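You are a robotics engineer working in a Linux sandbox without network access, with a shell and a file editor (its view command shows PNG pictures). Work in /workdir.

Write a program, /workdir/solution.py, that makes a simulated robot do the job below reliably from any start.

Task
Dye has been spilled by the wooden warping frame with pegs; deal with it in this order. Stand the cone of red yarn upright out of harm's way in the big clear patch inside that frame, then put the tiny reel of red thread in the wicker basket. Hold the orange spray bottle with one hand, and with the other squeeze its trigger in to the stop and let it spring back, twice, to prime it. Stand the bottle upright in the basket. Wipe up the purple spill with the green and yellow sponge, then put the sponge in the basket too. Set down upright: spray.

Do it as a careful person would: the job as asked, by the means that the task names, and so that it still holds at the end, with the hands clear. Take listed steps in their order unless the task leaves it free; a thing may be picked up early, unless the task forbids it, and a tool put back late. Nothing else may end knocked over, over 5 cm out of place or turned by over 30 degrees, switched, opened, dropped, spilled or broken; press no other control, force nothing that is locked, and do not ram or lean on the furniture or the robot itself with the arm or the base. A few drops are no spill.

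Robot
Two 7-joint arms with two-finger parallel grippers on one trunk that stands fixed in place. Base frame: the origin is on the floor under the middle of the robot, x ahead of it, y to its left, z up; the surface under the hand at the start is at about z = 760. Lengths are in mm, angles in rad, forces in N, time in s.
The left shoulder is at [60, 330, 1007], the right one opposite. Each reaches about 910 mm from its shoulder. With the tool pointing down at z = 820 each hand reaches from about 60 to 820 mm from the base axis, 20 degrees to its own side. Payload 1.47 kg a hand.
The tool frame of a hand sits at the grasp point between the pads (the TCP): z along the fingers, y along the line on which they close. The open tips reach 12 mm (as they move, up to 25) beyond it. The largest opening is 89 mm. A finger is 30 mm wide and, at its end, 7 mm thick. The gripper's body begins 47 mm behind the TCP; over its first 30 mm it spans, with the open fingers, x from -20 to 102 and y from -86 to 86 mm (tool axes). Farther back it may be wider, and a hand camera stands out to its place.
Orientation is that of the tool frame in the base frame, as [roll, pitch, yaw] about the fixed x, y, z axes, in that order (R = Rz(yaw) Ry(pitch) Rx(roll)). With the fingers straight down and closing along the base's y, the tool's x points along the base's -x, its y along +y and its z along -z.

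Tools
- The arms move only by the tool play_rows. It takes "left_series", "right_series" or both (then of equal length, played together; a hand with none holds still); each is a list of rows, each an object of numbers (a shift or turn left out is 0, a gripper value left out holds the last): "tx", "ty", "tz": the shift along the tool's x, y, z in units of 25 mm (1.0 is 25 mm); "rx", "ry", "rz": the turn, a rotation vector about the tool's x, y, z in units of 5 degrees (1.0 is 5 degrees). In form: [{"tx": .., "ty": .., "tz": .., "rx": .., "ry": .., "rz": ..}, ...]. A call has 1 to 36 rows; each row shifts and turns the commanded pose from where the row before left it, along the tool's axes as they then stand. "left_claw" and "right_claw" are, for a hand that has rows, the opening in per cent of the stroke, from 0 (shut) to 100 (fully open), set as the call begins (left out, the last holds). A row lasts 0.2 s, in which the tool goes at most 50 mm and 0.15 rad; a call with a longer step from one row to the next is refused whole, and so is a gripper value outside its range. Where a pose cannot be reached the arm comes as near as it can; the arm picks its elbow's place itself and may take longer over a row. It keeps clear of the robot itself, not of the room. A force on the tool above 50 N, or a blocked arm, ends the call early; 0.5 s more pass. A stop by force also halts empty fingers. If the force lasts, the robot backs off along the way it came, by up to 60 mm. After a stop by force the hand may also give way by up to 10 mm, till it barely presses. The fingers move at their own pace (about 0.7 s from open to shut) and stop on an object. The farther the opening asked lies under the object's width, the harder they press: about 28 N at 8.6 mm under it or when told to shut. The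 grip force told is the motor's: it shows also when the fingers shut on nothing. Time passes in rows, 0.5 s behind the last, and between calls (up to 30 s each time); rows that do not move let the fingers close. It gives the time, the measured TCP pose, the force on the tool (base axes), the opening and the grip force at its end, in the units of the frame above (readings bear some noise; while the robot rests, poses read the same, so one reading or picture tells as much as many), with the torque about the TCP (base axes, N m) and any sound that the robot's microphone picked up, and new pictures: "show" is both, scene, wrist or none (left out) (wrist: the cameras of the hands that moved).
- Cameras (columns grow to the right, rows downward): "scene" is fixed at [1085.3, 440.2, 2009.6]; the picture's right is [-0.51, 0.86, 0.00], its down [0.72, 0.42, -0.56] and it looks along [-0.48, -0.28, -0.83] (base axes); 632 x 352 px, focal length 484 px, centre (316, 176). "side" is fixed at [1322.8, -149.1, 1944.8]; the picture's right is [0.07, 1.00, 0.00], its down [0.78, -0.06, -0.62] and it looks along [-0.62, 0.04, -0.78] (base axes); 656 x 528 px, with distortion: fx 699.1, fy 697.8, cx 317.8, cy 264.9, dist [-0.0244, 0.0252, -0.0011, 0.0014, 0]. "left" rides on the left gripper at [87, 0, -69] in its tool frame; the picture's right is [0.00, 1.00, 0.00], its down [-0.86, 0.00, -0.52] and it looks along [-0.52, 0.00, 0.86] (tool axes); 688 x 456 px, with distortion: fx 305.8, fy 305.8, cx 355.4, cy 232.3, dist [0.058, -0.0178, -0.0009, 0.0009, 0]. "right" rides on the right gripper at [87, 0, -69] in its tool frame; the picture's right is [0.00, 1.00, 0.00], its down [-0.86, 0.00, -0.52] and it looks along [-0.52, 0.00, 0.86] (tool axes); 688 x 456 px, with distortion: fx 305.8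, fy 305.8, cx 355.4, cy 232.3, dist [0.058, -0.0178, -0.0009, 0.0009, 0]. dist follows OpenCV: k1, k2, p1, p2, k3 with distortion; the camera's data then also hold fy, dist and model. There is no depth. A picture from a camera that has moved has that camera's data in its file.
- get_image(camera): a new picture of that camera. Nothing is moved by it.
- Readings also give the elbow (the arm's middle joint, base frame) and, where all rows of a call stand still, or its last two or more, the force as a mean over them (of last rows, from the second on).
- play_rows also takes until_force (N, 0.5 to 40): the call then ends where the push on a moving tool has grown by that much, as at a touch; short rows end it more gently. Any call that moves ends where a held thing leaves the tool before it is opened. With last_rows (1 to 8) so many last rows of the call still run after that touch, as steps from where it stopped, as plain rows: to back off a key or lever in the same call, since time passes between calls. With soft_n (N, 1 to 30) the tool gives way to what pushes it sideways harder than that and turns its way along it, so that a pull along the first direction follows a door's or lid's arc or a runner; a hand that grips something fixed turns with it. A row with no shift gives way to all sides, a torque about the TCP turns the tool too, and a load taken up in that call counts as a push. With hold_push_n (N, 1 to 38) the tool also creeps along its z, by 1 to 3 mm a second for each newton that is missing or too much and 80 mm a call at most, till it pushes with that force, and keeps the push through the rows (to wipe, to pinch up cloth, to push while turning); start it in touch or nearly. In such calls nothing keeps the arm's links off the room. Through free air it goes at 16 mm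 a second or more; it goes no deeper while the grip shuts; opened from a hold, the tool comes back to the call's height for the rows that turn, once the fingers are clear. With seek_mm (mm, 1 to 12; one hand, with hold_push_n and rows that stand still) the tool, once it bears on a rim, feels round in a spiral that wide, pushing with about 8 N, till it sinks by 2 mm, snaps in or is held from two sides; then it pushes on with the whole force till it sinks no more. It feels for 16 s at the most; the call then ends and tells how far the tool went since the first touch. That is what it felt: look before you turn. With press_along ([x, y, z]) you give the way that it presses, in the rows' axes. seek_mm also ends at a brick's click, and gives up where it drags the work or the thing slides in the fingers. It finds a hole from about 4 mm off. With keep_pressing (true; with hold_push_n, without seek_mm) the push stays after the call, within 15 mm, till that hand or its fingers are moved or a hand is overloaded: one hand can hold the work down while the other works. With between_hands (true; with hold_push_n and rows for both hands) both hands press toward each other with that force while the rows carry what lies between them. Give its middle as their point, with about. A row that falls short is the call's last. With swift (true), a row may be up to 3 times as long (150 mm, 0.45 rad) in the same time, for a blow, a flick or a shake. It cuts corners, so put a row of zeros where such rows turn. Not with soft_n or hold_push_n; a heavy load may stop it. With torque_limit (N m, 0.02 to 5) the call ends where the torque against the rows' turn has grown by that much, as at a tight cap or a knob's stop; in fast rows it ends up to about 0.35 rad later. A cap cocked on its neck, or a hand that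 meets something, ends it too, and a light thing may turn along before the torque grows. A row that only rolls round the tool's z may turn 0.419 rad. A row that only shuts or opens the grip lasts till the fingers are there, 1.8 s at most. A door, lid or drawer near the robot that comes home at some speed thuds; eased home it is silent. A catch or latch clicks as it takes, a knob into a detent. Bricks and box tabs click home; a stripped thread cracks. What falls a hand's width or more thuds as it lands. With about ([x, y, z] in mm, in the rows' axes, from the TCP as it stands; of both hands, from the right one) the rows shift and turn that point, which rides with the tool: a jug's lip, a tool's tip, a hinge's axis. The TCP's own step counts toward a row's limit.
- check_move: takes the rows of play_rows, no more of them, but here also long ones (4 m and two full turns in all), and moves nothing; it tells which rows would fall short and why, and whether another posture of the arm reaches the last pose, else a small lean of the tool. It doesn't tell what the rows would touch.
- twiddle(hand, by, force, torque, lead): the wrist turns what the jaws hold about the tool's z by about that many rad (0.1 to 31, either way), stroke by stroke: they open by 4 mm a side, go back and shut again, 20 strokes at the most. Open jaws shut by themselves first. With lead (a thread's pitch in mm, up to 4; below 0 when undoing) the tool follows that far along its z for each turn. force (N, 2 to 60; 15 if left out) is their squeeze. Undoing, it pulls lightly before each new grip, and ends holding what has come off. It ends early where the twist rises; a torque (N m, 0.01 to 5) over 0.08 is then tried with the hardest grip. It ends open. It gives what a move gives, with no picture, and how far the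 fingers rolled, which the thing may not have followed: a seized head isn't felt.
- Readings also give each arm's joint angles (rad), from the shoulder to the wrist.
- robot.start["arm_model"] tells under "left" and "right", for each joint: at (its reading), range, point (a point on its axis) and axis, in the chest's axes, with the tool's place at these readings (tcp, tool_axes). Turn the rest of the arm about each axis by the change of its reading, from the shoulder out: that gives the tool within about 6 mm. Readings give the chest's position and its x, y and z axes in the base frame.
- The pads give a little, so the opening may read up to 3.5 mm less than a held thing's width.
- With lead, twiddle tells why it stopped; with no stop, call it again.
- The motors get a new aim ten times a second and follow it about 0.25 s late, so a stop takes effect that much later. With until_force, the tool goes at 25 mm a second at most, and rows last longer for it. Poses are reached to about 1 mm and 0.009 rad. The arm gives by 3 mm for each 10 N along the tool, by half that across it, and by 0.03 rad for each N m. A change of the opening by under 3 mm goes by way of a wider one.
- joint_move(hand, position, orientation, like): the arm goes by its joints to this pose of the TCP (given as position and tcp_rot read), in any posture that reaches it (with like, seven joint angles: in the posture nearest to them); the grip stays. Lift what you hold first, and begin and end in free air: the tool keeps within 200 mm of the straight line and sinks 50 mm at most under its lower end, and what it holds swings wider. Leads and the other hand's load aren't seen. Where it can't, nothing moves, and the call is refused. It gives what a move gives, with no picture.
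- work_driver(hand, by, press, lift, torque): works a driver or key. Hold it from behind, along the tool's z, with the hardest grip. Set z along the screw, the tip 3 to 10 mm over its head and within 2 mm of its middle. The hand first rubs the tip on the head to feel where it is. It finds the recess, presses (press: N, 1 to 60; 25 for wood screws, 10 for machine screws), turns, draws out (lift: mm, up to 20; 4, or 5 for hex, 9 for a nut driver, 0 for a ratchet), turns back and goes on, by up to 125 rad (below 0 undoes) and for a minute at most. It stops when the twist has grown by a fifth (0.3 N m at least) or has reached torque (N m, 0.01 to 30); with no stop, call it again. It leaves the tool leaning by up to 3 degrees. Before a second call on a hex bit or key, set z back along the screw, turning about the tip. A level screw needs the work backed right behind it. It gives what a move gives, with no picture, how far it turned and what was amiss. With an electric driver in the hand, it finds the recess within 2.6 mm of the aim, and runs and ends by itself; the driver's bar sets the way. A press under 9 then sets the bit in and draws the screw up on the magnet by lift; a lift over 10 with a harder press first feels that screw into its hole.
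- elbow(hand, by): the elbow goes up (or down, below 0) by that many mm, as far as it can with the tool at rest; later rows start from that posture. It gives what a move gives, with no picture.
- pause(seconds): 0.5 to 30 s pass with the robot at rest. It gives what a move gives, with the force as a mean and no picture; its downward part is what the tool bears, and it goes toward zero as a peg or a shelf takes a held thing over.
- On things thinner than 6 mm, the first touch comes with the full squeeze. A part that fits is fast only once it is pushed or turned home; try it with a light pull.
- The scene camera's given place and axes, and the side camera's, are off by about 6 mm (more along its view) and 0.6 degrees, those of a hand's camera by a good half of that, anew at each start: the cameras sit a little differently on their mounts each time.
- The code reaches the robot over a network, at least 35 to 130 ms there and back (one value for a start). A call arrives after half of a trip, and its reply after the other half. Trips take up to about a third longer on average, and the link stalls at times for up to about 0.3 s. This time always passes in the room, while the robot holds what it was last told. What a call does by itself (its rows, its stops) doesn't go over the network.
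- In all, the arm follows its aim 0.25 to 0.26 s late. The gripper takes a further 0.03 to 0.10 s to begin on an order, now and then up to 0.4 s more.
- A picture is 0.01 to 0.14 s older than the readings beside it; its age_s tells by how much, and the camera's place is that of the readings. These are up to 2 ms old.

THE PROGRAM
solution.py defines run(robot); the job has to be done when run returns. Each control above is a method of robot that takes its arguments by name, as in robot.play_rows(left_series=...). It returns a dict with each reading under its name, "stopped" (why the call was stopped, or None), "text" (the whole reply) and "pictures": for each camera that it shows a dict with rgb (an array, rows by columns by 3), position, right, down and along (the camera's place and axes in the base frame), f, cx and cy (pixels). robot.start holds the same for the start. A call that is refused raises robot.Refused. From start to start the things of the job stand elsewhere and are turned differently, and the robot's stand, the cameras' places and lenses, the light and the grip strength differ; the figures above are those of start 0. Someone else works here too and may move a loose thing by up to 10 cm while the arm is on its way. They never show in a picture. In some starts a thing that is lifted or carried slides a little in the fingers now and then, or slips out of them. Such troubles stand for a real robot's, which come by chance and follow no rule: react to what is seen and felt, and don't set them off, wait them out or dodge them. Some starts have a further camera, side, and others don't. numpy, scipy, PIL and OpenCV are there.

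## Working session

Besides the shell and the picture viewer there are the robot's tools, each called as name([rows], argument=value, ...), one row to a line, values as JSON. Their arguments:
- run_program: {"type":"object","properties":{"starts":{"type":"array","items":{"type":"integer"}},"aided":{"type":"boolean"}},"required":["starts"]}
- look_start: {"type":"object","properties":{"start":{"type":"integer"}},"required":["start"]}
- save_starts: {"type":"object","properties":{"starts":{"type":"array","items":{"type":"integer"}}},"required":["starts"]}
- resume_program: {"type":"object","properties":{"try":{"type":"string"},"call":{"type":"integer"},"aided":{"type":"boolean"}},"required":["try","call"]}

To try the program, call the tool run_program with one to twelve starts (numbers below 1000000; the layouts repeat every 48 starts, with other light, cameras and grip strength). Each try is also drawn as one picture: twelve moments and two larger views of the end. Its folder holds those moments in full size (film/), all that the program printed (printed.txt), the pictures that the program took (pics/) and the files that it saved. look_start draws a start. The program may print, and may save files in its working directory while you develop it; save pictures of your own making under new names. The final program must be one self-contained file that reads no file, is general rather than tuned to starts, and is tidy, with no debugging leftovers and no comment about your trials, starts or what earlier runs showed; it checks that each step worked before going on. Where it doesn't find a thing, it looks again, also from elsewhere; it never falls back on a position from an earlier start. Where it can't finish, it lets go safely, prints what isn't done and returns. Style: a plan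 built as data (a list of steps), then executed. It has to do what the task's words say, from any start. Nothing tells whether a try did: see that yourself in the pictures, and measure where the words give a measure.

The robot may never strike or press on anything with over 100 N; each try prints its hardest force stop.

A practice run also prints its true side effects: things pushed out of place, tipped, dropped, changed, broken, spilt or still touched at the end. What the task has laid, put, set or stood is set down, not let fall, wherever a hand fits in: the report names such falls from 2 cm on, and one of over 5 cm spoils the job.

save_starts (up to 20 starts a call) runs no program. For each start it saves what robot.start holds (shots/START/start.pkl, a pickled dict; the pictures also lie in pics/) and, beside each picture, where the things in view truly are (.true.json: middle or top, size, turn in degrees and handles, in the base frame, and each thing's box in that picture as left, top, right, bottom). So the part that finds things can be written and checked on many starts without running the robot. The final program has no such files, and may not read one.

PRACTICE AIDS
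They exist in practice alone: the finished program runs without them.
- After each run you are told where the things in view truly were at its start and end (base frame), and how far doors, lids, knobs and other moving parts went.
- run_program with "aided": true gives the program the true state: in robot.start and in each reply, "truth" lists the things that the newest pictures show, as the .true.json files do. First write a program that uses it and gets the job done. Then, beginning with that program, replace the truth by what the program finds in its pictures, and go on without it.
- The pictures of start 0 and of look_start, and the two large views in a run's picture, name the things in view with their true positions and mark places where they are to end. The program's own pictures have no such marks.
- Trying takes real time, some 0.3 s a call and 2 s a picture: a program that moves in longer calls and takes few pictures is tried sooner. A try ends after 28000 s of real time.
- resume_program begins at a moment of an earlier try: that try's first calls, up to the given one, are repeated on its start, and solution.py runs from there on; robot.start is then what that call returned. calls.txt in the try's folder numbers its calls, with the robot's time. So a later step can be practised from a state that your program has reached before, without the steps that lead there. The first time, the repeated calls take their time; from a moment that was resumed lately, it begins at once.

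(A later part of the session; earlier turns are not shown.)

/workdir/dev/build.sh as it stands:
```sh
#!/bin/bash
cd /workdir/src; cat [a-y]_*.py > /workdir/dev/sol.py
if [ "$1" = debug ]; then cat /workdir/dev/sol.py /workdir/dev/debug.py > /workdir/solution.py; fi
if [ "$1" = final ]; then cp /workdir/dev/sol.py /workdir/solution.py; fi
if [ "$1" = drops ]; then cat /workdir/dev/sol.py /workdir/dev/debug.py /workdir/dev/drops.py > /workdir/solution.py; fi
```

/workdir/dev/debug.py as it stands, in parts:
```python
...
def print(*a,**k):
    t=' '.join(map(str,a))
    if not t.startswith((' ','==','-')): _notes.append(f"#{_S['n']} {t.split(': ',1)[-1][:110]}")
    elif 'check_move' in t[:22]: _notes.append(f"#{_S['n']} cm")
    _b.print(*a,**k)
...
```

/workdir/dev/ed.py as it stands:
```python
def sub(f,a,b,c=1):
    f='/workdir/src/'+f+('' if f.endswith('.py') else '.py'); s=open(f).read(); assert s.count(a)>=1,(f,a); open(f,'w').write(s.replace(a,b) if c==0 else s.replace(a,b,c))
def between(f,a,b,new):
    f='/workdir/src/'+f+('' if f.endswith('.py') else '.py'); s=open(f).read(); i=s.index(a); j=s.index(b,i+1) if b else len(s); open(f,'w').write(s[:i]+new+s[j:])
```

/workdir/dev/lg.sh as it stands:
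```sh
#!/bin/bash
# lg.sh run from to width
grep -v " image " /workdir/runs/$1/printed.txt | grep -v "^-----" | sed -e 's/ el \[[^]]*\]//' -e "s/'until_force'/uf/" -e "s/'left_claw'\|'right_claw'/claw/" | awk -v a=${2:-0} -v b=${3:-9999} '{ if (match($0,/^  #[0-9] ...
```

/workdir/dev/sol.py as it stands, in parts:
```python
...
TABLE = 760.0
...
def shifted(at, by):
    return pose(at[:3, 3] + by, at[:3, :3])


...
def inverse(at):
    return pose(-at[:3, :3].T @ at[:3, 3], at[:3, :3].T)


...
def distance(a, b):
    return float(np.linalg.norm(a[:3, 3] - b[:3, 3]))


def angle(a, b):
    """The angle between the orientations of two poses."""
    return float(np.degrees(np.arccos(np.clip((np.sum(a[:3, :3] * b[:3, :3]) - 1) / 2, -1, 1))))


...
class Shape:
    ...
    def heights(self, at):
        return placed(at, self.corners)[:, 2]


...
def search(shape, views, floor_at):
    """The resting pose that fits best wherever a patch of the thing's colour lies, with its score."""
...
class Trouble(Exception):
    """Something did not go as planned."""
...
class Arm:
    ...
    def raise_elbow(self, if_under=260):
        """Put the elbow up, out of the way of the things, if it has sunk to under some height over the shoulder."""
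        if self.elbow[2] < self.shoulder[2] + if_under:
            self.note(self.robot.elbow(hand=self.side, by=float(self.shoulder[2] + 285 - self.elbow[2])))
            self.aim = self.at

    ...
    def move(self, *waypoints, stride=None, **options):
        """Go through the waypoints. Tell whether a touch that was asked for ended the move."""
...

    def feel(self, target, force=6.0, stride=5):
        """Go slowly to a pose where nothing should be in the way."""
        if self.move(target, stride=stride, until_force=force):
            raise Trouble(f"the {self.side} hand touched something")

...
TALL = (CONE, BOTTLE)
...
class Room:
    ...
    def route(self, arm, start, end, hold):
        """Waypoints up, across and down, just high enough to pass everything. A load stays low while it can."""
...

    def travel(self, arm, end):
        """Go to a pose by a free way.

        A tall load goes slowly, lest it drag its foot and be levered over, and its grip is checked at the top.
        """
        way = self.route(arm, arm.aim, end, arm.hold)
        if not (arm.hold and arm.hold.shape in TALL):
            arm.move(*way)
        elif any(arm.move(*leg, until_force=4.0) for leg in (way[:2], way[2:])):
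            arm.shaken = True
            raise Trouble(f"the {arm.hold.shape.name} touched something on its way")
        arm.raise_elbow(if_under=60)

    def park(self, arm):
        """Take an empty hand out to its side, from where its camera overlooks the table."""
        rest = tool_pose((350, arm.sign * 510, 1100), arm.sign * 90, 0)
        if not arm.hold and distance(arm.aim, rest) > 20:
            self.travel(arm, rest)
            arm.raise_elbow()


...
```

```bash
cd /workdir; cp dev/final_041.py solution.py; bash dev/lg.sh 047_start301 | head -60
```

```text
 refit d[0,-1,-46] a0
the cone of red yarn slid in the fingers
 #1 t=64 l 4r at [608,31,1093] tilt 30 w 57.8 g 25 F [-0.5,0.0,-1.0] [move <steady] 
 look ('scene','left','right') 0.4s: cone*[610,31,985] e[13,-6,-3] Tsl5; bottle[437,-293,872] e[-4,-1,0] a-0; basket[371,214,804] e[10,-4,0] a-0; sponge[307,-112,776] e[6,-1,0] a-2; reel[295,-315,782] e[-1,-3,0] 
== stand the cone of red yarn in the frame's clear patch
 #6 t=67 l 3r {uf: 4.0} at [608,31,1123] tilt 30 w 57.8 g 25 F [-0.1,-0.5,-1.2] [move] 
 #7 t=72 l 13r {uf: 4.0} at [713,36,1124] tilt 30 w 0.0 g 21 F [0.4,0.0,-0.1] [move] STOP stopped in row 6 (left hand): the held thing left the tool; the commanded pose is now the measured one heard: thud
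 #8 t=73 l 2r {claw: 0.0} at [713,36,1123] tilt 30 w 0.0 g 22 F [-0.1,-0.1,-0.6] [fingers <check_grip] 
stand the cone of red yarn in the frame's clear patch: the cone of red yarn slipped out of the fingers
 #10 t=76 l 14r at [338,226,1021] tilt 15 w 0.0 g 21 F [0.7,-0.4,-0.6] [move <travel] 
 look ('left',) 0.1s: basket[363,215,804] e[2,-3,0] a-0; sponge[307,-112,776] e[6,-1,0] a-2 
 #12 t=80 l 17r at [349,510,1100] tilt 0 w 0.0 g 22 F [-0.4,0.1,-0.2] [move <travel] 
 look ('scene','left','right') 0.4s: cone[694,21,847] e[0,-7,0]; bottle[437,-293,872] e[-4,-1,0] a-0; basket[363,215,804] e[2,-3,0] a-0; sponge[307,-112,776] e[6,-1,0] a-2; reel[295,-315,782] e[-1,-3,0] 
 #17 t=83 l 2r {claw: 100.0} at [349,510,1100] tilt 0 w 88.5 g 0 F [0.1,-0.9,0.6] [fingers <take] 
 #18 t=87 l 19r at [691,24,1030] tilt 30 w 88.5 g 0 F [-0.2,0.3,0.6] [move <travel] 
 look ('left',) 0.1s: cone[699,25,847] e[5,-3,0] 
 #20 t=88 l 1r at [696,27,1030] tilt 30 w 88.5 g 0 F [0.1,0.1,-0.4] [move <come_to] 
 #21 t=92 l 16r {uf: 6.0} at [696,26,953] tilt 30 w 88.5 g 0 F [0.0,-0.6,0.3] [move <feel] 
 look ('left',) 0.1s: cone[698,24,847] e[4,-4,0] 
 #23 t=95 l 10r {uf: 6.0} at [696,26,907] tilt 30 w 88.5 g 0 F [-0.5,-0.1,0.3] [move <feel] 
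 look ('left',) 0.1s: cone[699,23,847] e[5,-5,0] 
 #25 t=96 l 1r {uf: 6.0} at [697,26,908] tilt 30 w 88.5 g 0 F [0.8,-0.7,0.1] [move <feel] 
 #26 t=98 l 2r {claw: 0.0} at [697,26,908] tilt 30 w 64.4 g 28 F [0.5,0.1,0.9] [fingers <take] 
 #27 t=99 l 3r at [697,26,925] tilt 30 w 64.4 g 28 F [0.1,-0.3,-1.1] [move <take_for] 
 #29 t=102 l 5r {uf: 4.0} at [696,25,977] tilt 30 w 0.0 g 22 F [-0.1,0.1,-0.2] [move] STOP stopped in row 4 (left hand): the held thing left the tool; the commanded pose is now the measured one 
 #30 t=103 l 2r {claw: 0.0} at [696,25,977] tilt 30 w 0.0 g 23 F [-0.2,-0.7,-0.4] [fingers <check_grip] 
stand the cone of red yarn in the frame's clear patch: the cone of red yarn slipped out of the fingers
 #31 t=104 l 2r {claw: 61.8} at [696,25,977] tilt 30 w 55.3 g 0 F [0.4,-0.2,0.2] [fingers] 
 #32 t=106 l 4r at [695,26,1030] tilt 30 w 55.3 g 0 F [0.0,-0.1,-0.5] [move <back_off] 
 #34 t=109 l 14r at [331,228,1021] tilt 15 w 55.3 g 0 F [0.0,0.6,0.5] [move <travel] 
 look ('left',) 0.1s: basket[363,215,804] e[2,-3,0] a-0; sponge[307,-112,776] e[6,-1,0] a-2 
 #36 t=114 l 17r at [350,511,1100] tilt 0 w 55.3 g 0 F [-0.6,-0.3,0.5] [move <travel] 
 look ('scene','left','right') 0.4s: cone[682,0,847] e[-9,-26,0]; bottle[437,-293,872] e[-4,-1,0] a-0; basket[363,215,804] e[2,-3,0] a-0; sponge[307,-112,776] e[6,-1,0] a-2; reel[295,-315,782] e[-1,-3,0] 
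 #41 t=115 r 2r {claw: 100.0} at [350,-510,1101] tilt 0 w 88.7 g 0 F [-0.4,0.1,0.2] [fingers <take] 
 #42 t=121 r 23r at [681,-2,1030] tilt 40 w 88.7 g 0 F [-0.2,-0.5,-0.5] [move <travel] 
 look ('right',) 0.2s: cone[690,30,847] e[-1,4,0]; basket[363,215,804] e[2,-3,0] a-0 
 #44 t=122 r 1r at [681,-2,1031] tilt 40 w 88.7 g 0 F [-0.2,0.0,-0.1] [move <back_off] 
 look ('right',) 0.1s: cone[690,30,847] e[-1,4,0]; basket[363,215,804] e[2,-3,0] a-0 
 #46 t=127 r 23r at [349,-510,1100] tilt 0 w 88.7 g 0 F [0.1,-0.7,0.5] [move <travel] 
 #48 t=129 l 2r {claw: 100.0} at [350,511,1100] tilt 0 w 88.9 g 0 F [0.8,-0.7,-0.4] [fingers <take] 
 #49 t=133 l 19r at [688,31,1029] tilt 30 w 88.9 g 0 F [-0.5,0.0,-0.7] [move <travel] 
 look ('left',) 0.1s: cone[696,23,847] e[5,-3,0] 
 #51 t=134 l 1r at [695,25,1030] tilt 30 w 88.9 g 0 F [-0.2,0.4,-0.4] [move <come_to] 
 #52 t=138 l 16r {uf: 6.0} at [694,24,954] tilt 30 w 88.9 g 0 F [0.1,-0.5,0.8] [move <feel] 
 look ('left',) 0.1s: cone[695,22,847] e[4,-4,0] 
 #54 t=141 l 10r {uf: 6.0} at [693,24,910] tilt 30 w 88.9 g 0 F [-0.1,-0.1,0.7] [move <feel] 
 look ('left',) 0.1s: cone[695,22,847] e[4,-4,0] 
 #56 t=142 l 2r {claw: 0.0} at [694,24,910] tilt 30 w 64.1 g 27 F [0.8,0.5,-0.8] [fingers <take] 
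 #57 t=143 l 3r at [694,24,927] tilt 30 w 64.1 g 28 F [0.6,0.4,-2.4] [move <take_for] 
 #59 t=148 l 5r {uf: 4.0} at [694,24,1016] tilt 30 w 64.1 g 28 F [0.5,0.3,-2.2] [move] 
 #60 t=154 l 6r {uf: 4.0} at [738,37,924] tilt 30 w 63.5 g 27 F [0.2,-0.1,-1.8] [move] 
 look ('left',) 0.1s: cone*[740,35,861] e[5,-3,3] 
 #63 t=155 l 2r {uf: 4.0} at [738,37,924] tilt 30 w 63.5 g 27 F [0.1,0.1,-0.8] [move] 
 #64 t=156 l 2r {uf: 4.0} at [738,37,924] tilt 30 w 63.5 g 27 F [0.1,-0.2,-1.0] [move] 
 #65 t=159 l 18r {uf: 3.0} at [737,37,914] tilt 30 w 63.5 g 27 F [0.0,-0.1,-0.5] [move <lower] TOUCH9
 #66 t=160 l 2r {claw: 100.0} at [737,38,914] tilt 30 w 88.9 g 0 F [-0.7,-0.9,-0.7] [fingers <let_go] 
 #67 t=162 l 8r at [737,38,1030] tilt 30 w 88.9 g 0 F [0.6,-0.5,-0.7] [move <back_off] 
 look ('left',) 0.1s: cone[736,34,847] e[3,-3,0] 
 done cpu 3s dye 4 patch [739,36,760]
 #69 t=167 l 19r at [352,512,1098] tilt 0 w 88.9 g 0 F [0.3,0.1,0.9] [move <travel] 
```

```bash
cd /workdir/dev; python3 - <<'E'
from ed import *
between('g_room','    def travel(self, arm, end):','    def park(self, arm):','''    def travel(self, arm, end):
        """Go to a pose by a free way."""
        go = arm.move_tall if arm.hold and arm.hold.shape in TALL else arm.move
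        go(*self.route(arm, arm.aim, end, arm.hold))
        arm.raise_elbow(if_under=60)

''')
sub('f_arm','''    def feel(self, target''','''    def move_tall(self, low, top, over, end):
        """Carry a tall load leg by leg; near the table slowly, lest it drag its foot and be levered over."""
        for tool in (low, top, over, shifted(end, Z * min((over - end)[2, 3], 45)), end):
            foot = self.hold.shape.heights(tool @ inverse(self.hold.tool)).min()
            care = {"until_force": 4.0} if foot < TABLE + 50 else {}
            if distance(self.aim, tool) + angle(self.aim, tool) > 1 and self.move(tool, **care):
                self.shaken = True
                raise Trouble(f"the {self.hold.shape.name} touched something on its way")

    def feel(self, target''')
E
cd ..; bash dev/build.sh debug; awk 'length>120' dev/sol.py; python3 -c "import ast;ast.parse(open('solution.py').read())"
```

```text
(no output)
```

run_program(starts=[301,304,577,584,579,157,163,150,61,1090], aided=true)

```text
start 301: the program ran to its end; ended at 344 s after 186 calls; force stops 0; side effects: none; picture: runs/048_start301/film.png
truly, at the start (base frame, mm): small yarn cone middle [500.0, 30.0, 847.0], turned -90.0 degrees; space inside the warping board top [750.0, 70.0, 760.0], turned -90.0 degrees; thread spool middle [296.0, -312.0, 781.0], turned 29.0 degrees; wicker basket middle [361.0, 218.0, 805.0], turned -72.0 degrees; stain remover spray middle [441.0, -292.0, 872.0], turned -65.0 degrees; stain remover spray trigger middle [428.0, -265.0, 940.0], turned to -0.0 degrees (shut 0.0, open 20.0); basket top [361.0, 218.0, 768.0], turned -72.0 degrees; sponge middle [301.0, -111.0, 776.0]; taut yarn hank middle [626.0, -50.0, 813.0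], turned -90.0 degrees
truly, at the end (base frame, mm): small yarn cone middle [735.0, 37.0, 847.0], turned -93.0 degrees; space inside the warping board top [750.0, 70.0, 760.0], turned -90.0 degrees; thread spool middle [383.0, 271.0, 789.0], turned -43.0 degrees; wicker basket middle [362.0, 219.0, 805.0], turned -71.0 degrees; stain remover spray middle [331.0, 251.0, 880.0], turned -118.0 degrees; stain remover spray trigger middle [345.0, 278.0, 948.0], turned to -0.0 degrees (shut 0.0, open 20.0); basket top [362.0, 219.0, 768.0], turned -71.0 degrees; sponge middle [391.0, 207.0, 788.0]
truly, parts that move: stain remover spray trigger turns from 0 (shut) to 20 (open) degrees: -0 at the start, -0 to 20 on the way, -0 at the end; yarn scale tare button slides from 0 (shut) to 2 (open) mm: -0 at the start, -0 to -0 on the way, -0 at the end
-----------------------------------------------------------------------------------------------------------------------------------------------------------------------------------------------------------------------------------------------------------------------------------------------------------------------------------------------------------------------------------------------------------------------------------------------------------------------------------------------------------------------------------------------------------------------------------------------------------------------------------------------------------------------------------------------------------------------------------------------------------------------------------------------------------------------------------------------------------------------------------------------------------------------------------------------------------------------------------------------------------------------------------------------------------------------------------------------------------------------------------------------------------------------------------------------------------------------------------------------------------------------------------------------------------------------------------------------------------------------------------------------------------------------------------------------------------------------------------------------------------------------------------------------------------------------------------------------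------------------------------------------------------------------------------------------------------------------------------------------------------------------------------------------------------------------------------------------------------------------------------------------------------------------------------------------------------------------------------------------------------------------------------------------------------------------------------------------------------------------------------------------------------------------------------------------------------------------------------------------------------------------------------------------------------------------------------------------------------------------------------------------------------------------------------------------------------------------------------------------------------------------------------------------------------------------------------
#186 The job is done.

start 304: the program ran to its end; ended at 311 s after 168 calls; force stops 0; side effects: none; picture: runs/048_start304/film.png
truly, at the start (base frame, mm): small yarn cone middle [437.0, 72.0, 847.0], turned -44.0 degrees; space inside the warping board top [750.0, 120.0, 760.0], turned -90.0 degrees; thread spool middle [354.0, -259.0, 781.0], turned 12.0 degrees; wicker basket middle [399.0, 277.0, 805.0], turned -51.0 degrees; stain remover spray middle [437.0, -234.0, 872.0], turned 125.0 degrees; stain remover spray trigger middle [454.0, -259.0, 940.0], turned to -0.0 degrees (shut 0.0, open 20.0); basket top [399.0, 277.0, 768.0], turned -51.0 degrees; sponge middle [310.0, 28.0, 776.0]; taut yarn hank middle [626.0, 0.0, 813.0], turned -90.0 degrees
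truly, at the end (base frame, mm): small yarn cone middle [739.0, 98.0, 847.0], turned -58.0 degrees; space inside the warping board top [750.0, 120.0, 760.0], turned -90.0 degrees; thread spool middle [389.0, 220.0, 789.0], turned -53.0 degrees; wicker basket middle [399.0, 277.0, 805.0], turned -51.0 degrees; stain remover spray middle [346.0, 274.0, 880.0], turned 84.0 degrees; stain remover spray trigger middle [343.0, 244.0, 948.0], turned to -0.0 degrees (shut 0.0, open 20.0); basket top [399.0, 277.0, 768.0], turned -51.0 degrees; sponge middle [426.0, 272.0, 784.0]
truly, parts that move: stain remover spray trigger turns from 0 (shut) to 20 (open) degrees: -0 at the start, -0 to 20 on the way, -0 at the end
-----------------------------------------------------------------------------------------------------------------------------------------------------------------------------------------------------------------------------------------------------------------------------------------------------------------------------------------------------------------------------------------------------------------------------------------------------------------------------------------------------------------------------------------------------------------------------------------------------------------------------------------------------------------------------------------------------------------------------------------------------------------------------------------------------------------------------------------------------------------------------------------------------------------------------------------------------------------------------------------------------------------------------------------------------------------------------------------------------------------------------------------------------------------------------------------------------------------------------------------------------------------------------------------------------------------------------------------------------------------------------------------------------------------------------------------------------------------------------------------------------------------------------------------------------------------------------------------------------------------------------------------------------------------------------------------------------------------------------------------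------------------------------------------------------------------------------------------------------------------------------------------------------------------------------------------------------------------------------------------------------------------------------------------------------------------------------------------------------------------------------------------------------------------------------------------------------------------------------------------------------------------------------------------------------------------------------------------------------------------------------------------------------------------------------------------------------------------------------------------------------------------------------------------------------------------------------------
#168 The job is done.

start 577: the program ran to its end; ended at 382 s after 215 calls; force stops 0; side effects: none; picture: runs/048_start577/film.png
truly, at the start (base frame, mm): small yarn cone middle [412.0, -28.0, 847.0], turned 103.0 degrees; space inside the warping board top [800.0, 120.0, 760.0], turned -90.0 degrees; thread spool middle [506.0, -148.0, 781.0], turned -147.0 degrees; wicker basket middle [436.0, 306.0, 805.0], turned 69.0 degrees; stain remover spray middle [397.0, -426.0, 872.0], turned -28.0 degrees; stain remover spray trigger middle [370.0, -412.0, 940.0], turned to -0.0 degrees (shut 0.0, open 20.0); basket top [436.0, 306.0, 768.0], turned 69.0 degrees; sponge middle [444.0, 130.0, 776.0]
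truly, at the end (base frame, mm): small yarn cone middle [789.0, 96.0, 847.0], turned 133.0 degrees; space inside the warping board top [800.0, 120.0, 760.0], turned -90.0 degrees; thread spool middle [460.0, 253.0, 789.0], turned 178.0 degrees; wicker basket middle [436.0, 305.0, 805.0], turned 70.0 degrees; stain remover spray middle [388.0, 289.0, 880.0], turned -65.0 degrees; stain remover spray trigger middle [375.0, 317.0, 948.0], turned to -0.0 degrees (shut 0.0, open 20.0); basket top [436.0, 305.0, 768.0], turned 70.0 degrees; sponge middle [460.0, 317.0, 784.0]
truly, parts that move: stain remover spray trigger turns from 0 (shut) to 20 (open) degrees: -0 at the start, -0 to 20 on the way, -0 at the end
------------------------------------------------------------------------------------------------------------------------------------------------------------------------------------------------------------------------------------------------------------------------------------------------------------------------------------------------------------------------------------------------------------------------------------------------------------------------------------------------------------------------------------------------------------------------------------------------------------------------------------------------------------------------------------------------------------------------------------------------------------------------------------------------------------------------------------------------------------------------------------------------------------------------------------------------------------------------------------------------------------------------------------------------------------------------------------------------------------------------------------------------------------------------------------------------------------------------------------------------------------------------------------------------------------------------------------------------------------------------------------------------------------------------------------------------------------------------------------------------------------------------------------------------------------------------------------------------------------------------------------------------------------------------------------------------------------------------------------------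---------------------------------------------------------------------------------------------------------------------------------------------------------------------------------------------------------------------------------------------------------------------------------------------------------------------------------------------------------------------------------------------------------------------------------------------------------------------------------------------------------------------------------------------------------------------------------------------------------------------------------------------------------------------------------------------------------------------------------------------------------------------------
#56 the reel of red thread slipped out of the fingers | #215 The job is done.

start 584: the program ran to its end; ended at 437 s after 268 calls; force stops 0; side effects: none; picture: runs/048_start584/film.png
truly, at the start (base frame, mm): small yarn cone middle [550.0, 30.0, 847.0], turned -90.0 degrees; space inside the warping board top [800.0, 70.0, 760.0], turned -90.0 degrees; thread spool middle [336.0, -339.0, 781.0], turned 125.0 degrees; wicker basket middle [422.0, 212.0, 805.0], turned -66.0 degrees; stain remover spray middle [412.0, -218.0, 872.0], turned -145.0 degrees; stain remover spray trigger middle [437.0, -200.0, 940.0], turned to -0.0 degrees (shut 0.0, open 20.0); basket top [422.0, 212.0, 768.0], turned -66.0 degrees; sponge middle [400.0, -41.0, 776.0]
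truly, at the end (base frame, mm): small yarn cone middle [793.0, 58.0, 848.0], turned -76.0 degrees; space inside the warping board top [800.0, 70.0, 760.0], turned -90.0 degrees; thread spool middle [439.0, 262.0, 789.0], turned 80.0 degrees; wicker basket middle [422.0, 212.0, 805.0], turned -66.0 degrees; stain remover spray middle [374.0, 218.0, 880.0], turned 69.0 degrees; stain remover spray trigger middle [363.0, 190.0, 948.0], turned to -0.0 degrees (shut 0.0, open 20.0); sponge middle [448.0, 202.0, 784.0]
truly, parts that move: stain remover spray trigger turns from 0 (shut) to 20 (open) degrees: -0 at the start, -0 to 20 on the way, -0 at the end
---------------------------------------------------------------------------------------------------------------------------------------------------------------------------------------------------------------------------------------------------------------------------------------------------------------------------------------------------------------------------------------------------------------------------------------------------------------------------------------------------------------------------------------------------------------------------------------------------------------------------------------------------------------------------------------------------------------------------------------------------------------------------------------------------------------------------------------------------------------------------------------------------------------------------------------------------------------------------------------------------------------------------------------------------------------------------------------------------------------------------------------------------------------------------------------------------------------------------------------------------------------------------------------------------------------------------------------------------------------------------------------------------------------------------------------------------------------------------------------------------------------------------------------------------------------------------------------------------------------------------------------------------------------------------------------------------------------------------------------------------------------------------------------------------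----------------------------------------------------------------------------------------------------------------------------------------------------------------------------------------------------------------------------------------------------------------------------------------------------------------------------------------------------------------------------------------------------------------------------------------------------------------------------------------------------------------------------------------------------------------------------------------------------------------------------------------------------------------------
#34 the cone of red yarn slid in the fingers | #144 the spray bottle touched something on its way | #268 The job is done.

start 579: the program ran to its end; ended at 537 s after 337 calls; force stops 0; side effects: none; picture: runs/048_start579/film.png
truly, at the start (base frame, mm): small yarn cone middle [554.0, 41.0, 847.0], turned -59.0 degrees; space inside the warping board top [800.0, 70.0, 760.0], turned -90.0 degrees; thread spool middle [393.0, 93.0, 781.0], turned 64.0 degrees; wicker basket middle [383.0, 254.0, 805.0], turned -180.0 degrees; stain remover spray middle [476.0, -368.0, 872.0], turned 63.0 degrees; stain remover spray trigger middle [462.0, -395.0, 940.0], turned to -0.0 degrees (shut 0.0, open 20.0); basket top [383.0, 254.0, 768.0], turned -180.0 degrees; sponge middle [411.0, -175.0, 776.0]; taut yarn hank middle [676.0, -50.0, 813.0], turned -90.0 degrees
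truly, at the end (base frame, mm): small yarn cone middle [792.0, 46.0, 847.0], turned -44.0 degrees; space inside the warping board top [800.0, 70.0, 760.0], turned -90.0 degrees; thread spool middle [344.0, 216.0, 782.0], turned 135.0 degrees; wicker basket middle [383.0, 254.0, 805.0], turned -180.0 degrees; stain remover spray middle [339.0, 283.0, 880.0], turned 46.0 degrees; stain remover spray trigger middle [318.0, 261.0, 948.0], turned to -0.0 degrees (shut 0.0, open 20.0); basket top [383.0, 254.0, 768.0], turned -180.0 degrees; sponge middle [403.0, 234.0, 784.0]
truly, parts that move: stain remover spray trigger turns from 0 (shut) to 20 (open) degrees: -0 at the start, -0 to 20 on the way, -0 at the end
----------------------------------------------------------------------------------------------------------------------------------------------------------------------------------------------------------------------------------------------------------------------------------------------------------------------------------------------------------------------------------------------------------------------------------------------------------------------------------------------------------------------------------------------------------------------------------------------------------------------------------------------------------------------------------------------------------------------------------------------------------------------------------------------------------------------------------------------------------------------------------------------------------------------------------------------------------------------------------------------------------------------------------------------------------------------------------------------------------------------------------------------------------------------------------------------------------------------------------------------------------------------------------------------------------------------------------------------------------------------------------------------------------------------------------------------------------------------------------------------------------------------------------------------------------------------------------------------------------------------------------------------------------------------------------------------------------------------------------------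------------------------------------------------------------------------------------------------------------------------------------------------------------------------------------------------------------------------------------------------------------------------------------------------------------------------------------------------------------------------------------------------------------------------------------------------------------------------------------------------------
#59 the reel of red thread slipped out of the fingers | #83 the reel of red thread slipped out of the fingers | #107 the reel of red thread slipped out of the fingers | #157 the spray bottle touched something on its way | #226 the spray bottle touched something on its way | #250 the spray bottle slid in the fingers | #337 The job is done.

start 157: the program ran to its end; ended at 360 s after 193 calls; force stops 0; side effects: none; picture: runs/048_start157/film.png
truly, at the start (base frame, mm): small yarn cone middle [500.0, 30.0, 847.0], turned -90.0 degrees; space inside the warping board top [750.0, 70.0, 760.0], turned -90.0 degrees; thread spool middle [296.0, -312.0, 781.0], turned 29.0 degrees; wicker basket middle [361.0, 218.0, 805.0], turned -72.0 degrees; stain remover spray middle [441.0, -292.0, 872.0], turned -65.0 degrees; stain remover spray trigger middle [428.0, -265.0, 940.0], turned to -0.0 degrees (shut 0.0, open 20.0); basket top [361.0, 218.0, 768.0], turned -72.0 degrees; sponge middle [301.0, -111.0, 776.0]; taut yarn hank middle [626.0, -50.0, 813.0], turned -90.0 degrees
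truly, at the end (base frame, mm): small yarn cone middle [745.0, 48.0, 847.0], turned -90.0 degrees; space inside the warping board top [750.0, 70.0, 760.0], turned -90.0 degrees; thread spool middle [384.0, 269.0, 789.0], turned -38.0 degrees; wicker basket middle [359.0, 217.0, 805.0], turned -72.0 degrees; stain remover spray middle [317.0, 248.0, 880.0], turned -118.0 degrees; stain remover spray trigger middle [331.0, 275.0, 948.0], turned to -0.0 degrees (shut 0.0, open 20.0); basket top [359.0, 217.0, 768.0], turned -72.0 degrees; sponge middle [384.0, 208.0, 784.0]; yarn scale tare button middle [594.0, 705.0, 781.0], slid to -0.0 (shut 0.0, open 2.0)
truly, parts that move: stain remover spray trigger turns from 0 (shut) to 20 (open) degrees: -0 at the start, -0 to 20 on the way, -0 at the end; yarn scale tare button slides from 0 (shut) to 2 (open) mm: -0 at the start, -0 to -0 on the way, -0 at the end
-------------------------------------------------------------------------------------------------------------------------------------------------------------------------------------------------------------------------------------------------------------------------------------------------------------------------------------------------------------------------------------------------------------------------------------------------------------------------------------------------------------------------------------------------------------------------------------------------------------------------------------------------------------------------------------------------------------------------------------------------------------------------------------------------------------------------------------------------------------------------------------------------------------------------------------------------------------------------------------------------------------------------------------------------------------------------------------------------------------------------------------------------------------------------------------------------------------------------------------------------------------------------------------------------------------------------------------------------------------------------------------------------------------------------------------------------------------------------------------------------------------------------------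----------------------------------------------------------------------------------------------------------------------------------------------------------------------------------------------------------------------------------------------------------------------------------------------------------------------------------------------------------------------------------------------------------------------------------------------------------------------------------------------------------------------------------------------------------------------------------------------------------------------------------------------------------------------------------------------------------------------------------------------------------------------------------------------------------------------------------------------------------------------------------------------------------------------------------------------------------------------------------------------------------------------------------------------
#193 The job is done.

start 163: the program ran to its end; ended at 417 s after 241 calls; force stops 0; side effects: none; picture: runs/048_start163/film.png
truly, at the start (base frame, mm): small yarn cone middle [532.0, 14.0, 847.0], turned 148.0 degrees; space inside the warping board top [800.0, 70.0, 760.0], turned -90.0 degrees; thread spool middle [376.0, -279.0, 781.0], turned 134.0 degrees; wicker basket middle [461.0, 257.0, 805.0], turned 72.0 degrees; stain remover spray middle [440.0, -247.0, 872.0], turned -96.0 degrees; stain remover spray trigger middle [443.0, -216.0, 940.0], turned to -0.0 degrees (shut 0.0, open 20.0); basket top [461.0, 257.0, 768.0], turned 72.0 degrees; sponge middle [382.0, -1.0, 776.0]
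truly, at the end (base frame, mm): small yarn cone middle [793.0, 43.0, 847.0], turned 162.0 degrees; space inside the warping board top [800.0, 70.0, 760.0], turned -90.0 degrees; thread spool middle [499.0, 284.0, 782.0], turned -52.0 degrees; wicker basket middle [459.0, 257.0, 805.0], turned 72.0 degrees; stain remover spray middle [408.0, 242.0, 880.0], turned -63.0 degrees; stain remover spray trigger middle [395.0, 269.0, 948.0], turned to -0.0 degrees (shut 0.0, open 20.0); sponge middle [487.0, 256.0, 806.0]
truly, parts that move: stain remover spray trigger turns from 0 (shut) to 20 (open) degrees: -0 at the start, -0 to 20 on the way, -0 at the end
--------------------------------------------------------------------------------------------------------------------------------------------------------------------------------------------------------------------------------------------------------------------------------------------------------------------------------------------------------------------------------------------------------------------------------------------------------------------------------------------------------------------------------------------------------------------------------------------------------------------------------------------------------------------------------------------------------------------------------------------------------------------------------------------------------------------------------------------------------------------------------------------------------------------------------------------------------------------------------------------------------------------------------------------------------------------------------------------------------------------------------------------------------------------------------------------------------------------------------------------------------------------------------------------------------------------------------------------------------------------------------------------------------------------------------------------------------------------------------------------------------------------------------------------------------------------------------------------------------------------------------------------------------------------------------------------------------------------------------------------------------------------------------------------------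-----------------------------------------------------------------------------------------------------------------------------------------------------------------------------------------------------------------------------------------------------------------------------------------------------------------------------------------------------------------------------------------------------------------------------------------------------------------------------------------------------------------------------------------------------------------------------------------------------------------------------------------------------------------------
#57 the reel of red thread slipped out of the fingers | #112 the spray bottle slid in the fingers | #241 The job is done.

start 150: the program ran to its end; ended at 359 s after 205 calls; force stops 0; side effects: none; picture: runs/048_start150/film.png
truly, at the start (base frame, mm): small yarn cone middle [475.0, -52.0, 847.0], turned 2.0 degrees; space inside the warping board top [750.0, 20.0, 760.0], turned -90.0 degrees; thread spool middle [280.0, -282.0, 781.0], turned -74.0 degrees; wicker basket middle [388.0, 165.0, 805.0], turned 175.0 degrees; stain remover spray middle [425.0, -367.0, 872.0], turned 81.0 degrees; stain remover spray trigger middle [420.0, -398.0, 940.0], turned to -0.0 degrees (shut 0.0, open 20.0); basket top [388.0, 165.0, 768.0], turned 175.0 degrees; sponge middle [328.0, -86.0, 776.0]; taut yarn hank middle [626.0, -100.0, 813.0], turned -90.0 degrees
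truly, at the end (base frame, mm): small yarn cone middle [747.0, -4.0, 847.0], turned -28.0 degrees; space inside the warping board top [750.0, 20.0, 760.0], turned -90.0 degrees; thread spool middle [435.0, 202.0, 789.0], turned 53.0 degrees; wicker basket middle [388.0, 165.0, 805.0], turned 175.0 degrees; stain remover spray middle [365.0, 211.0, 880.0], turned -140.0 degrees; stain remover spray trigger middle [388.0, 230.0, 948.0], turned to -0.0 degrees (shut 0.0, open 20.0); basket top [388.0, 165.0, 768.0], turned 175.0 degrees; sponge middle [406.0, 143.0, 784.0]
truly, parts that move: stain remover spray trigger turns from 0 (shut) to 20 (open) degrees: -0 at the start, -0 to 20 on the way, -0 at the end; yarn scale tare button slides from 0 (shut) to 2 (open) mm: -0 at the start, -0 to -0 on the way, -0 at the end
------------------------------------------------------------------------------------------------------------------------------------------------------------------------------------------------------------------------------------------------------------------------------------------------------------------------------------------------------------------------------------------------------------------------------------------------------------------------------------------------------------------------------------------------------------------------------------------------------------------------------------------------------------------------------------------------------------------------------------------------------------------------------------------------------------------------------------------------------------------------------------------------------------------------------------------------------------------------------------------------------------------------------------------------------------------------------------------------------------------------------------------------------------------------------------------------------------------------------------------------------------------------------------------------------------------------------------------------------------------------------------------------------------------------------------------------------------------------------------------------------------------------------------------------------------------------------------------------------------------------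-----------------------------------------------------------------------------------------------------------------------------------------------------------------------------------------------------------------------------------------------------------------------------------------------------------------------------------------------------------------------------------------------------------------------------------------------------------------------------------------------------------------------------------------------------------------------------------------------------------------------------------------------------------------------------------------------------------------------------------------------------------------------------------------------------------------------------------------------------------------------------------------------------------------------------------------------------
#205 The job is done.

start 61: the program ran to its end; ended at 358 s after 201 calls; force stops 0; side effects: none; picture: runs/048_start61/film.png
truly, at the start (base frame, mm): small yarn cone middle [500.0, 30.0, 847.0], turned -90.0 degrees; space inside the warping board top [750.0, 70.0, 760.0], turned -90.0 degrees; thread spool middle [296.0, -312.0, 781.0], turned 29.0 degrees; wicker basket middle [361.0, 218.0, 805.0], turned -72.0 degrees; stain remover spray middle [441.0, -292.0, 872.0], turned -65.0 degrees; stain remover spray trigger middle [428.0, -265.0, 940.0], turned to -0.0 degrees (shut 0.0, open 20.0); basket top [361.0, 218.0, 768.0], turned -72.0 degrees; sponge middle [301.0, -111.0, 776.0]
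truly, at the end (base frame, mm): small yarn cone middle [736.0, 51.0, 848.0], turned -90.0 degrees; space inside the warping board top [750.0, 70.0, 760.0], turned -90.0 degrees; thread spool middle [387.0, 274.0, 789.0], turned -44.0 degrees; wicker basket middle [360.0, 221.0, 805.0], turned -72.0 degrees; stain remover spray middle [323.0, 255.0, 880.0], turned -116.0 degrees; stain remover spray trigger middle [336.0, 282.0, 948.0], turned to -0.0 degrees (shut 0.0, open 20.0); basket top [360.0, 221.0, 768.0], turned -72.0 degrees; sponge middle [384.0, 206.0, 784.0]; yarn scale tare button middle [594.0, 705.0, 781.0], slid to -0.0 (shut 0.0, open 2.0)
truly, parts that move: stain remover spray trigger turns from 0 (shut) to 20 (open) degrees: -0 at the start, -0 to 20 on the way, -0 at the end; yarn scale tare button slides from 0 (shut) to 2 (open) mm: -0 at the start, -0 to -0 on the way, -0 at the end
-------------------------------------------------------------------------------------------------------------------------------------------------------------------------------------------------------------------------------------------------------------------------------------------------------------------------------------------------------------------------------------------------------------------------------------------------------------------------------------------------------------------------------------------------------------------------------------------------------------------------------------------------------------------------------------------------------------------------------------------------------------------------------------------------------------------------------------------------------------------------------------------------------------------------------------------------------------------------------------------------------------------------------------------------------------------------------------------------------------------------------------------------------------------------------------------------------------------------------------------------------------------------------------------------------------------------------------------------------------------------------------------------------------------------------------------------------------------------------------------------------------------------------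---------------------------------------------------------------------------------------------------------------------------------------------------------------------------------------------------------------------------------------------------------------------------------------------------------------------------------------------------------------------------------------------------------------------------------------------------------------------------------------------------------------------------------------------------------------------------------------------------------------------------------------------------------------------------------------------------------------------------------------------------------------------------------------------------------------------------------------------------------------------------------------------------------------------------------------------------------------------------------------------------
#82 the spray bottle slid in the fingers | #201 The job is done.

start 1090: the program ran to its end; ended at 404 s after 248 calls; force stops 0; side effects: none; picture: runs/048_start1090/film.png
truly, at the start (base frame, mm): small yarn cone middle [507.0, 20.0, 847.0], turned -112.0 degrees; space inside the warping board top [800.0, 70.0, 760.0], turned -90.0 degrees; thread spool middle [468.0, -331.0, 781.0], turned 63.0 degrees; wicker basket middle [381.0, 218.0, 805.0], turned 88.0 degrees; stain remover spray middle [556.0, -374.0, 872.0], turned -39.0 degrees; stain remover spray trigger middle [533.0, -354.0, 940.0], turned to -0.0 degrees (shut 0.0, open 20.0); basket top [381.0, 218.0, 768.0], turned 88.0 degrees; sponge middle [384.0, -39.0, 776.0]; taut yarn hank middle [676.0, -50.0, 813.0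], turned -90.0 degrees
truly, at the end (base frame, mm): small yarn cone middle [786.0, 49.0, 848.0], turned -97.0 degrees; space inside the warping board top [800.0, 70.0, 760.0], turned -90.0 degrees; thread spool middle [422.0, 254.0, 789.0], turned -178.0 degrees; wicker basket middle [381.0, 218.0, 805.0], turned 88.0 degrees; stain remover spray middle [341.0, 246.0, 880.0], turned 44.0 degrees; stain remover spray trigger middle [319.0, 225.0, 948.0], turned to -0.0 degrees (shut 0.0, open 20.0); basket top [381.0, 218.0, 768.0], turned 88.0 degrees; sponge middle [398.0, 197.0, 784.0]
truly, parts that move: stain remover spray trigger turns from 0 (shut) to 20 (open) degrees: -0 at the start, -0 to 20 on the way, -0 at the end
-------------------------------------------------------------------------------------------------------------------------------------------------------------------------------------------------------------------------------------------------------------------------------------------------------------------------------------------------------------------------------------------------------------------------------------------------------------------------------------------------------------------------------------------------------------------------------------------------------------------------------------------------------------------------------------------------------------------------------------------------------------------------------------------------------------------------------------------------------------------------------------------------------------------------------------------------------------------------------------------------------------------------------------------------------------------------------------------------------------------------------------------------------------------------------------------------------------------------------------------------------------------------------------------------------------------------------------------------------------------------------------------------------------------------------------------------------------------------------------------------------------------------------------------------------------------------------------------------------------------------------------------------------------------------------------------------------------------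----------------------------------------------------------------------------------------------------------------------------------------------------------------------------------------------------------------------------------------------------------------------------------------------------------------------------------------------------------------------------------------------------------------------------------------------------------------------------------------------------------------------------------------------------------------------------------------------------------------------------------------------------------------------------------------------------------------------------------------------------------
#85 the spray bottle slid in the fingers | #110 the spray bottle touched something on its way | #248 The job is done.
```

```bash
cd /workdir; cp dev/final_041.py solution.py
```

```text
(no output)
```

```bash
cd /workdir; for s in 584 579 1090 61 163; do echo "-- $s"; bash dev/lg.sh 048_start$s 0 9999 150 | grep -B1 "touched something\|cone of red yarn slid\|bottle slid" | grep -v "^--$" | grep -v "^#" | cut -c1-130; done; echo; python3 - <<'E'
import glob,re,numpy as np
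F=[]
for f in glob.glob('/workdir/runs/048_*/printed.txt'):
    for l in open(f):
        if 'move_tall' in l and 'until_force' not in l:
            v=eval(re.search(r' F (\[.*?\])',l)[1]); F.append((np.hypot(*v[:2]),v[2],'STOP' in l))
F=np.array(F); print(len(F),'quick legs; max side force',F[:,0].max().round(1),'max up',F[:,1].max(),'stops',F[:,2].sum())
E
```

```text
-- 584
 refit d[0,0,-20] a0
stand the cone of red yarn in the frame's clear patch: the cone of red yarn slid in the fingers
 #144 t=224 l 2r {uf: 4.0} at [361,-101,997] tilt 10 w 24.2 g 28 F [-0.2,-0.8,-4.4] [move <move_tall] TOUCH2
prime the spray bottle: the spray bottle touched something on its way
The job is done.
-- 579
 #157 t=254 r 4r {uf: 4.0} at [482,-350,995] tilt 10 w 24.0 g 28 F [-0.7,0.3,0.1] [move <move_tall] TOUCH1
prime the spray bottle: the spray bottle touched something on its way
 #226 t=357 l 6r {uf: 4.0} at [436,-40,992] tilt 10 w 23.9 g 28 F [-0.8,-0.1,-2.1] [move <move_tall] TOUCH1
stand the spray bottle in the basket: the spray bottle touched something on its way
 refit d[0,0,0] a0
stand the spray bottle in the basket: the spray bottle slid in the fingers
-- 1090
 refit d[0,0,0] a0
prime the spray bottle: the spray bottle slid in the fingers
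 #110 t=169 r 16r {uf: 4.0} at [555,-352,995] tilt 20 w 24.1 g 28 F [0.3,2.2,-0.1] [move <move_tall] TOUCH1
prime the spray bottle: the spray bottle touched something on its way
The job is done.
-- 61
 refit d[0,0,0] a0
prime the spray bottle: the spray bottle slid in the fingers
The job is done.
-- 163
 refit d[0,0,0] a0
prime the spray bottle: the spray bottle slid in the fingers
The job is done.

71 quick legs; max side force 1.9 max up -0.5 stops 0.0
```

```bash
cd /workdir; bash dev/build.sh final; cp solution.py dev/final_049.py; rm -rf dev/src_049; cp -r src dev/src_049; diff dev/final_041.py solution.py | grep -c '^[<>]'; grep -n "truth\|open(\|pickle\|DEV" solution.py; wc -l solution.py; ls runs | grep -E "start(31[2-9]|32[0-9]|33[0-5])$"
```

```text
45
1808 solution.py
```

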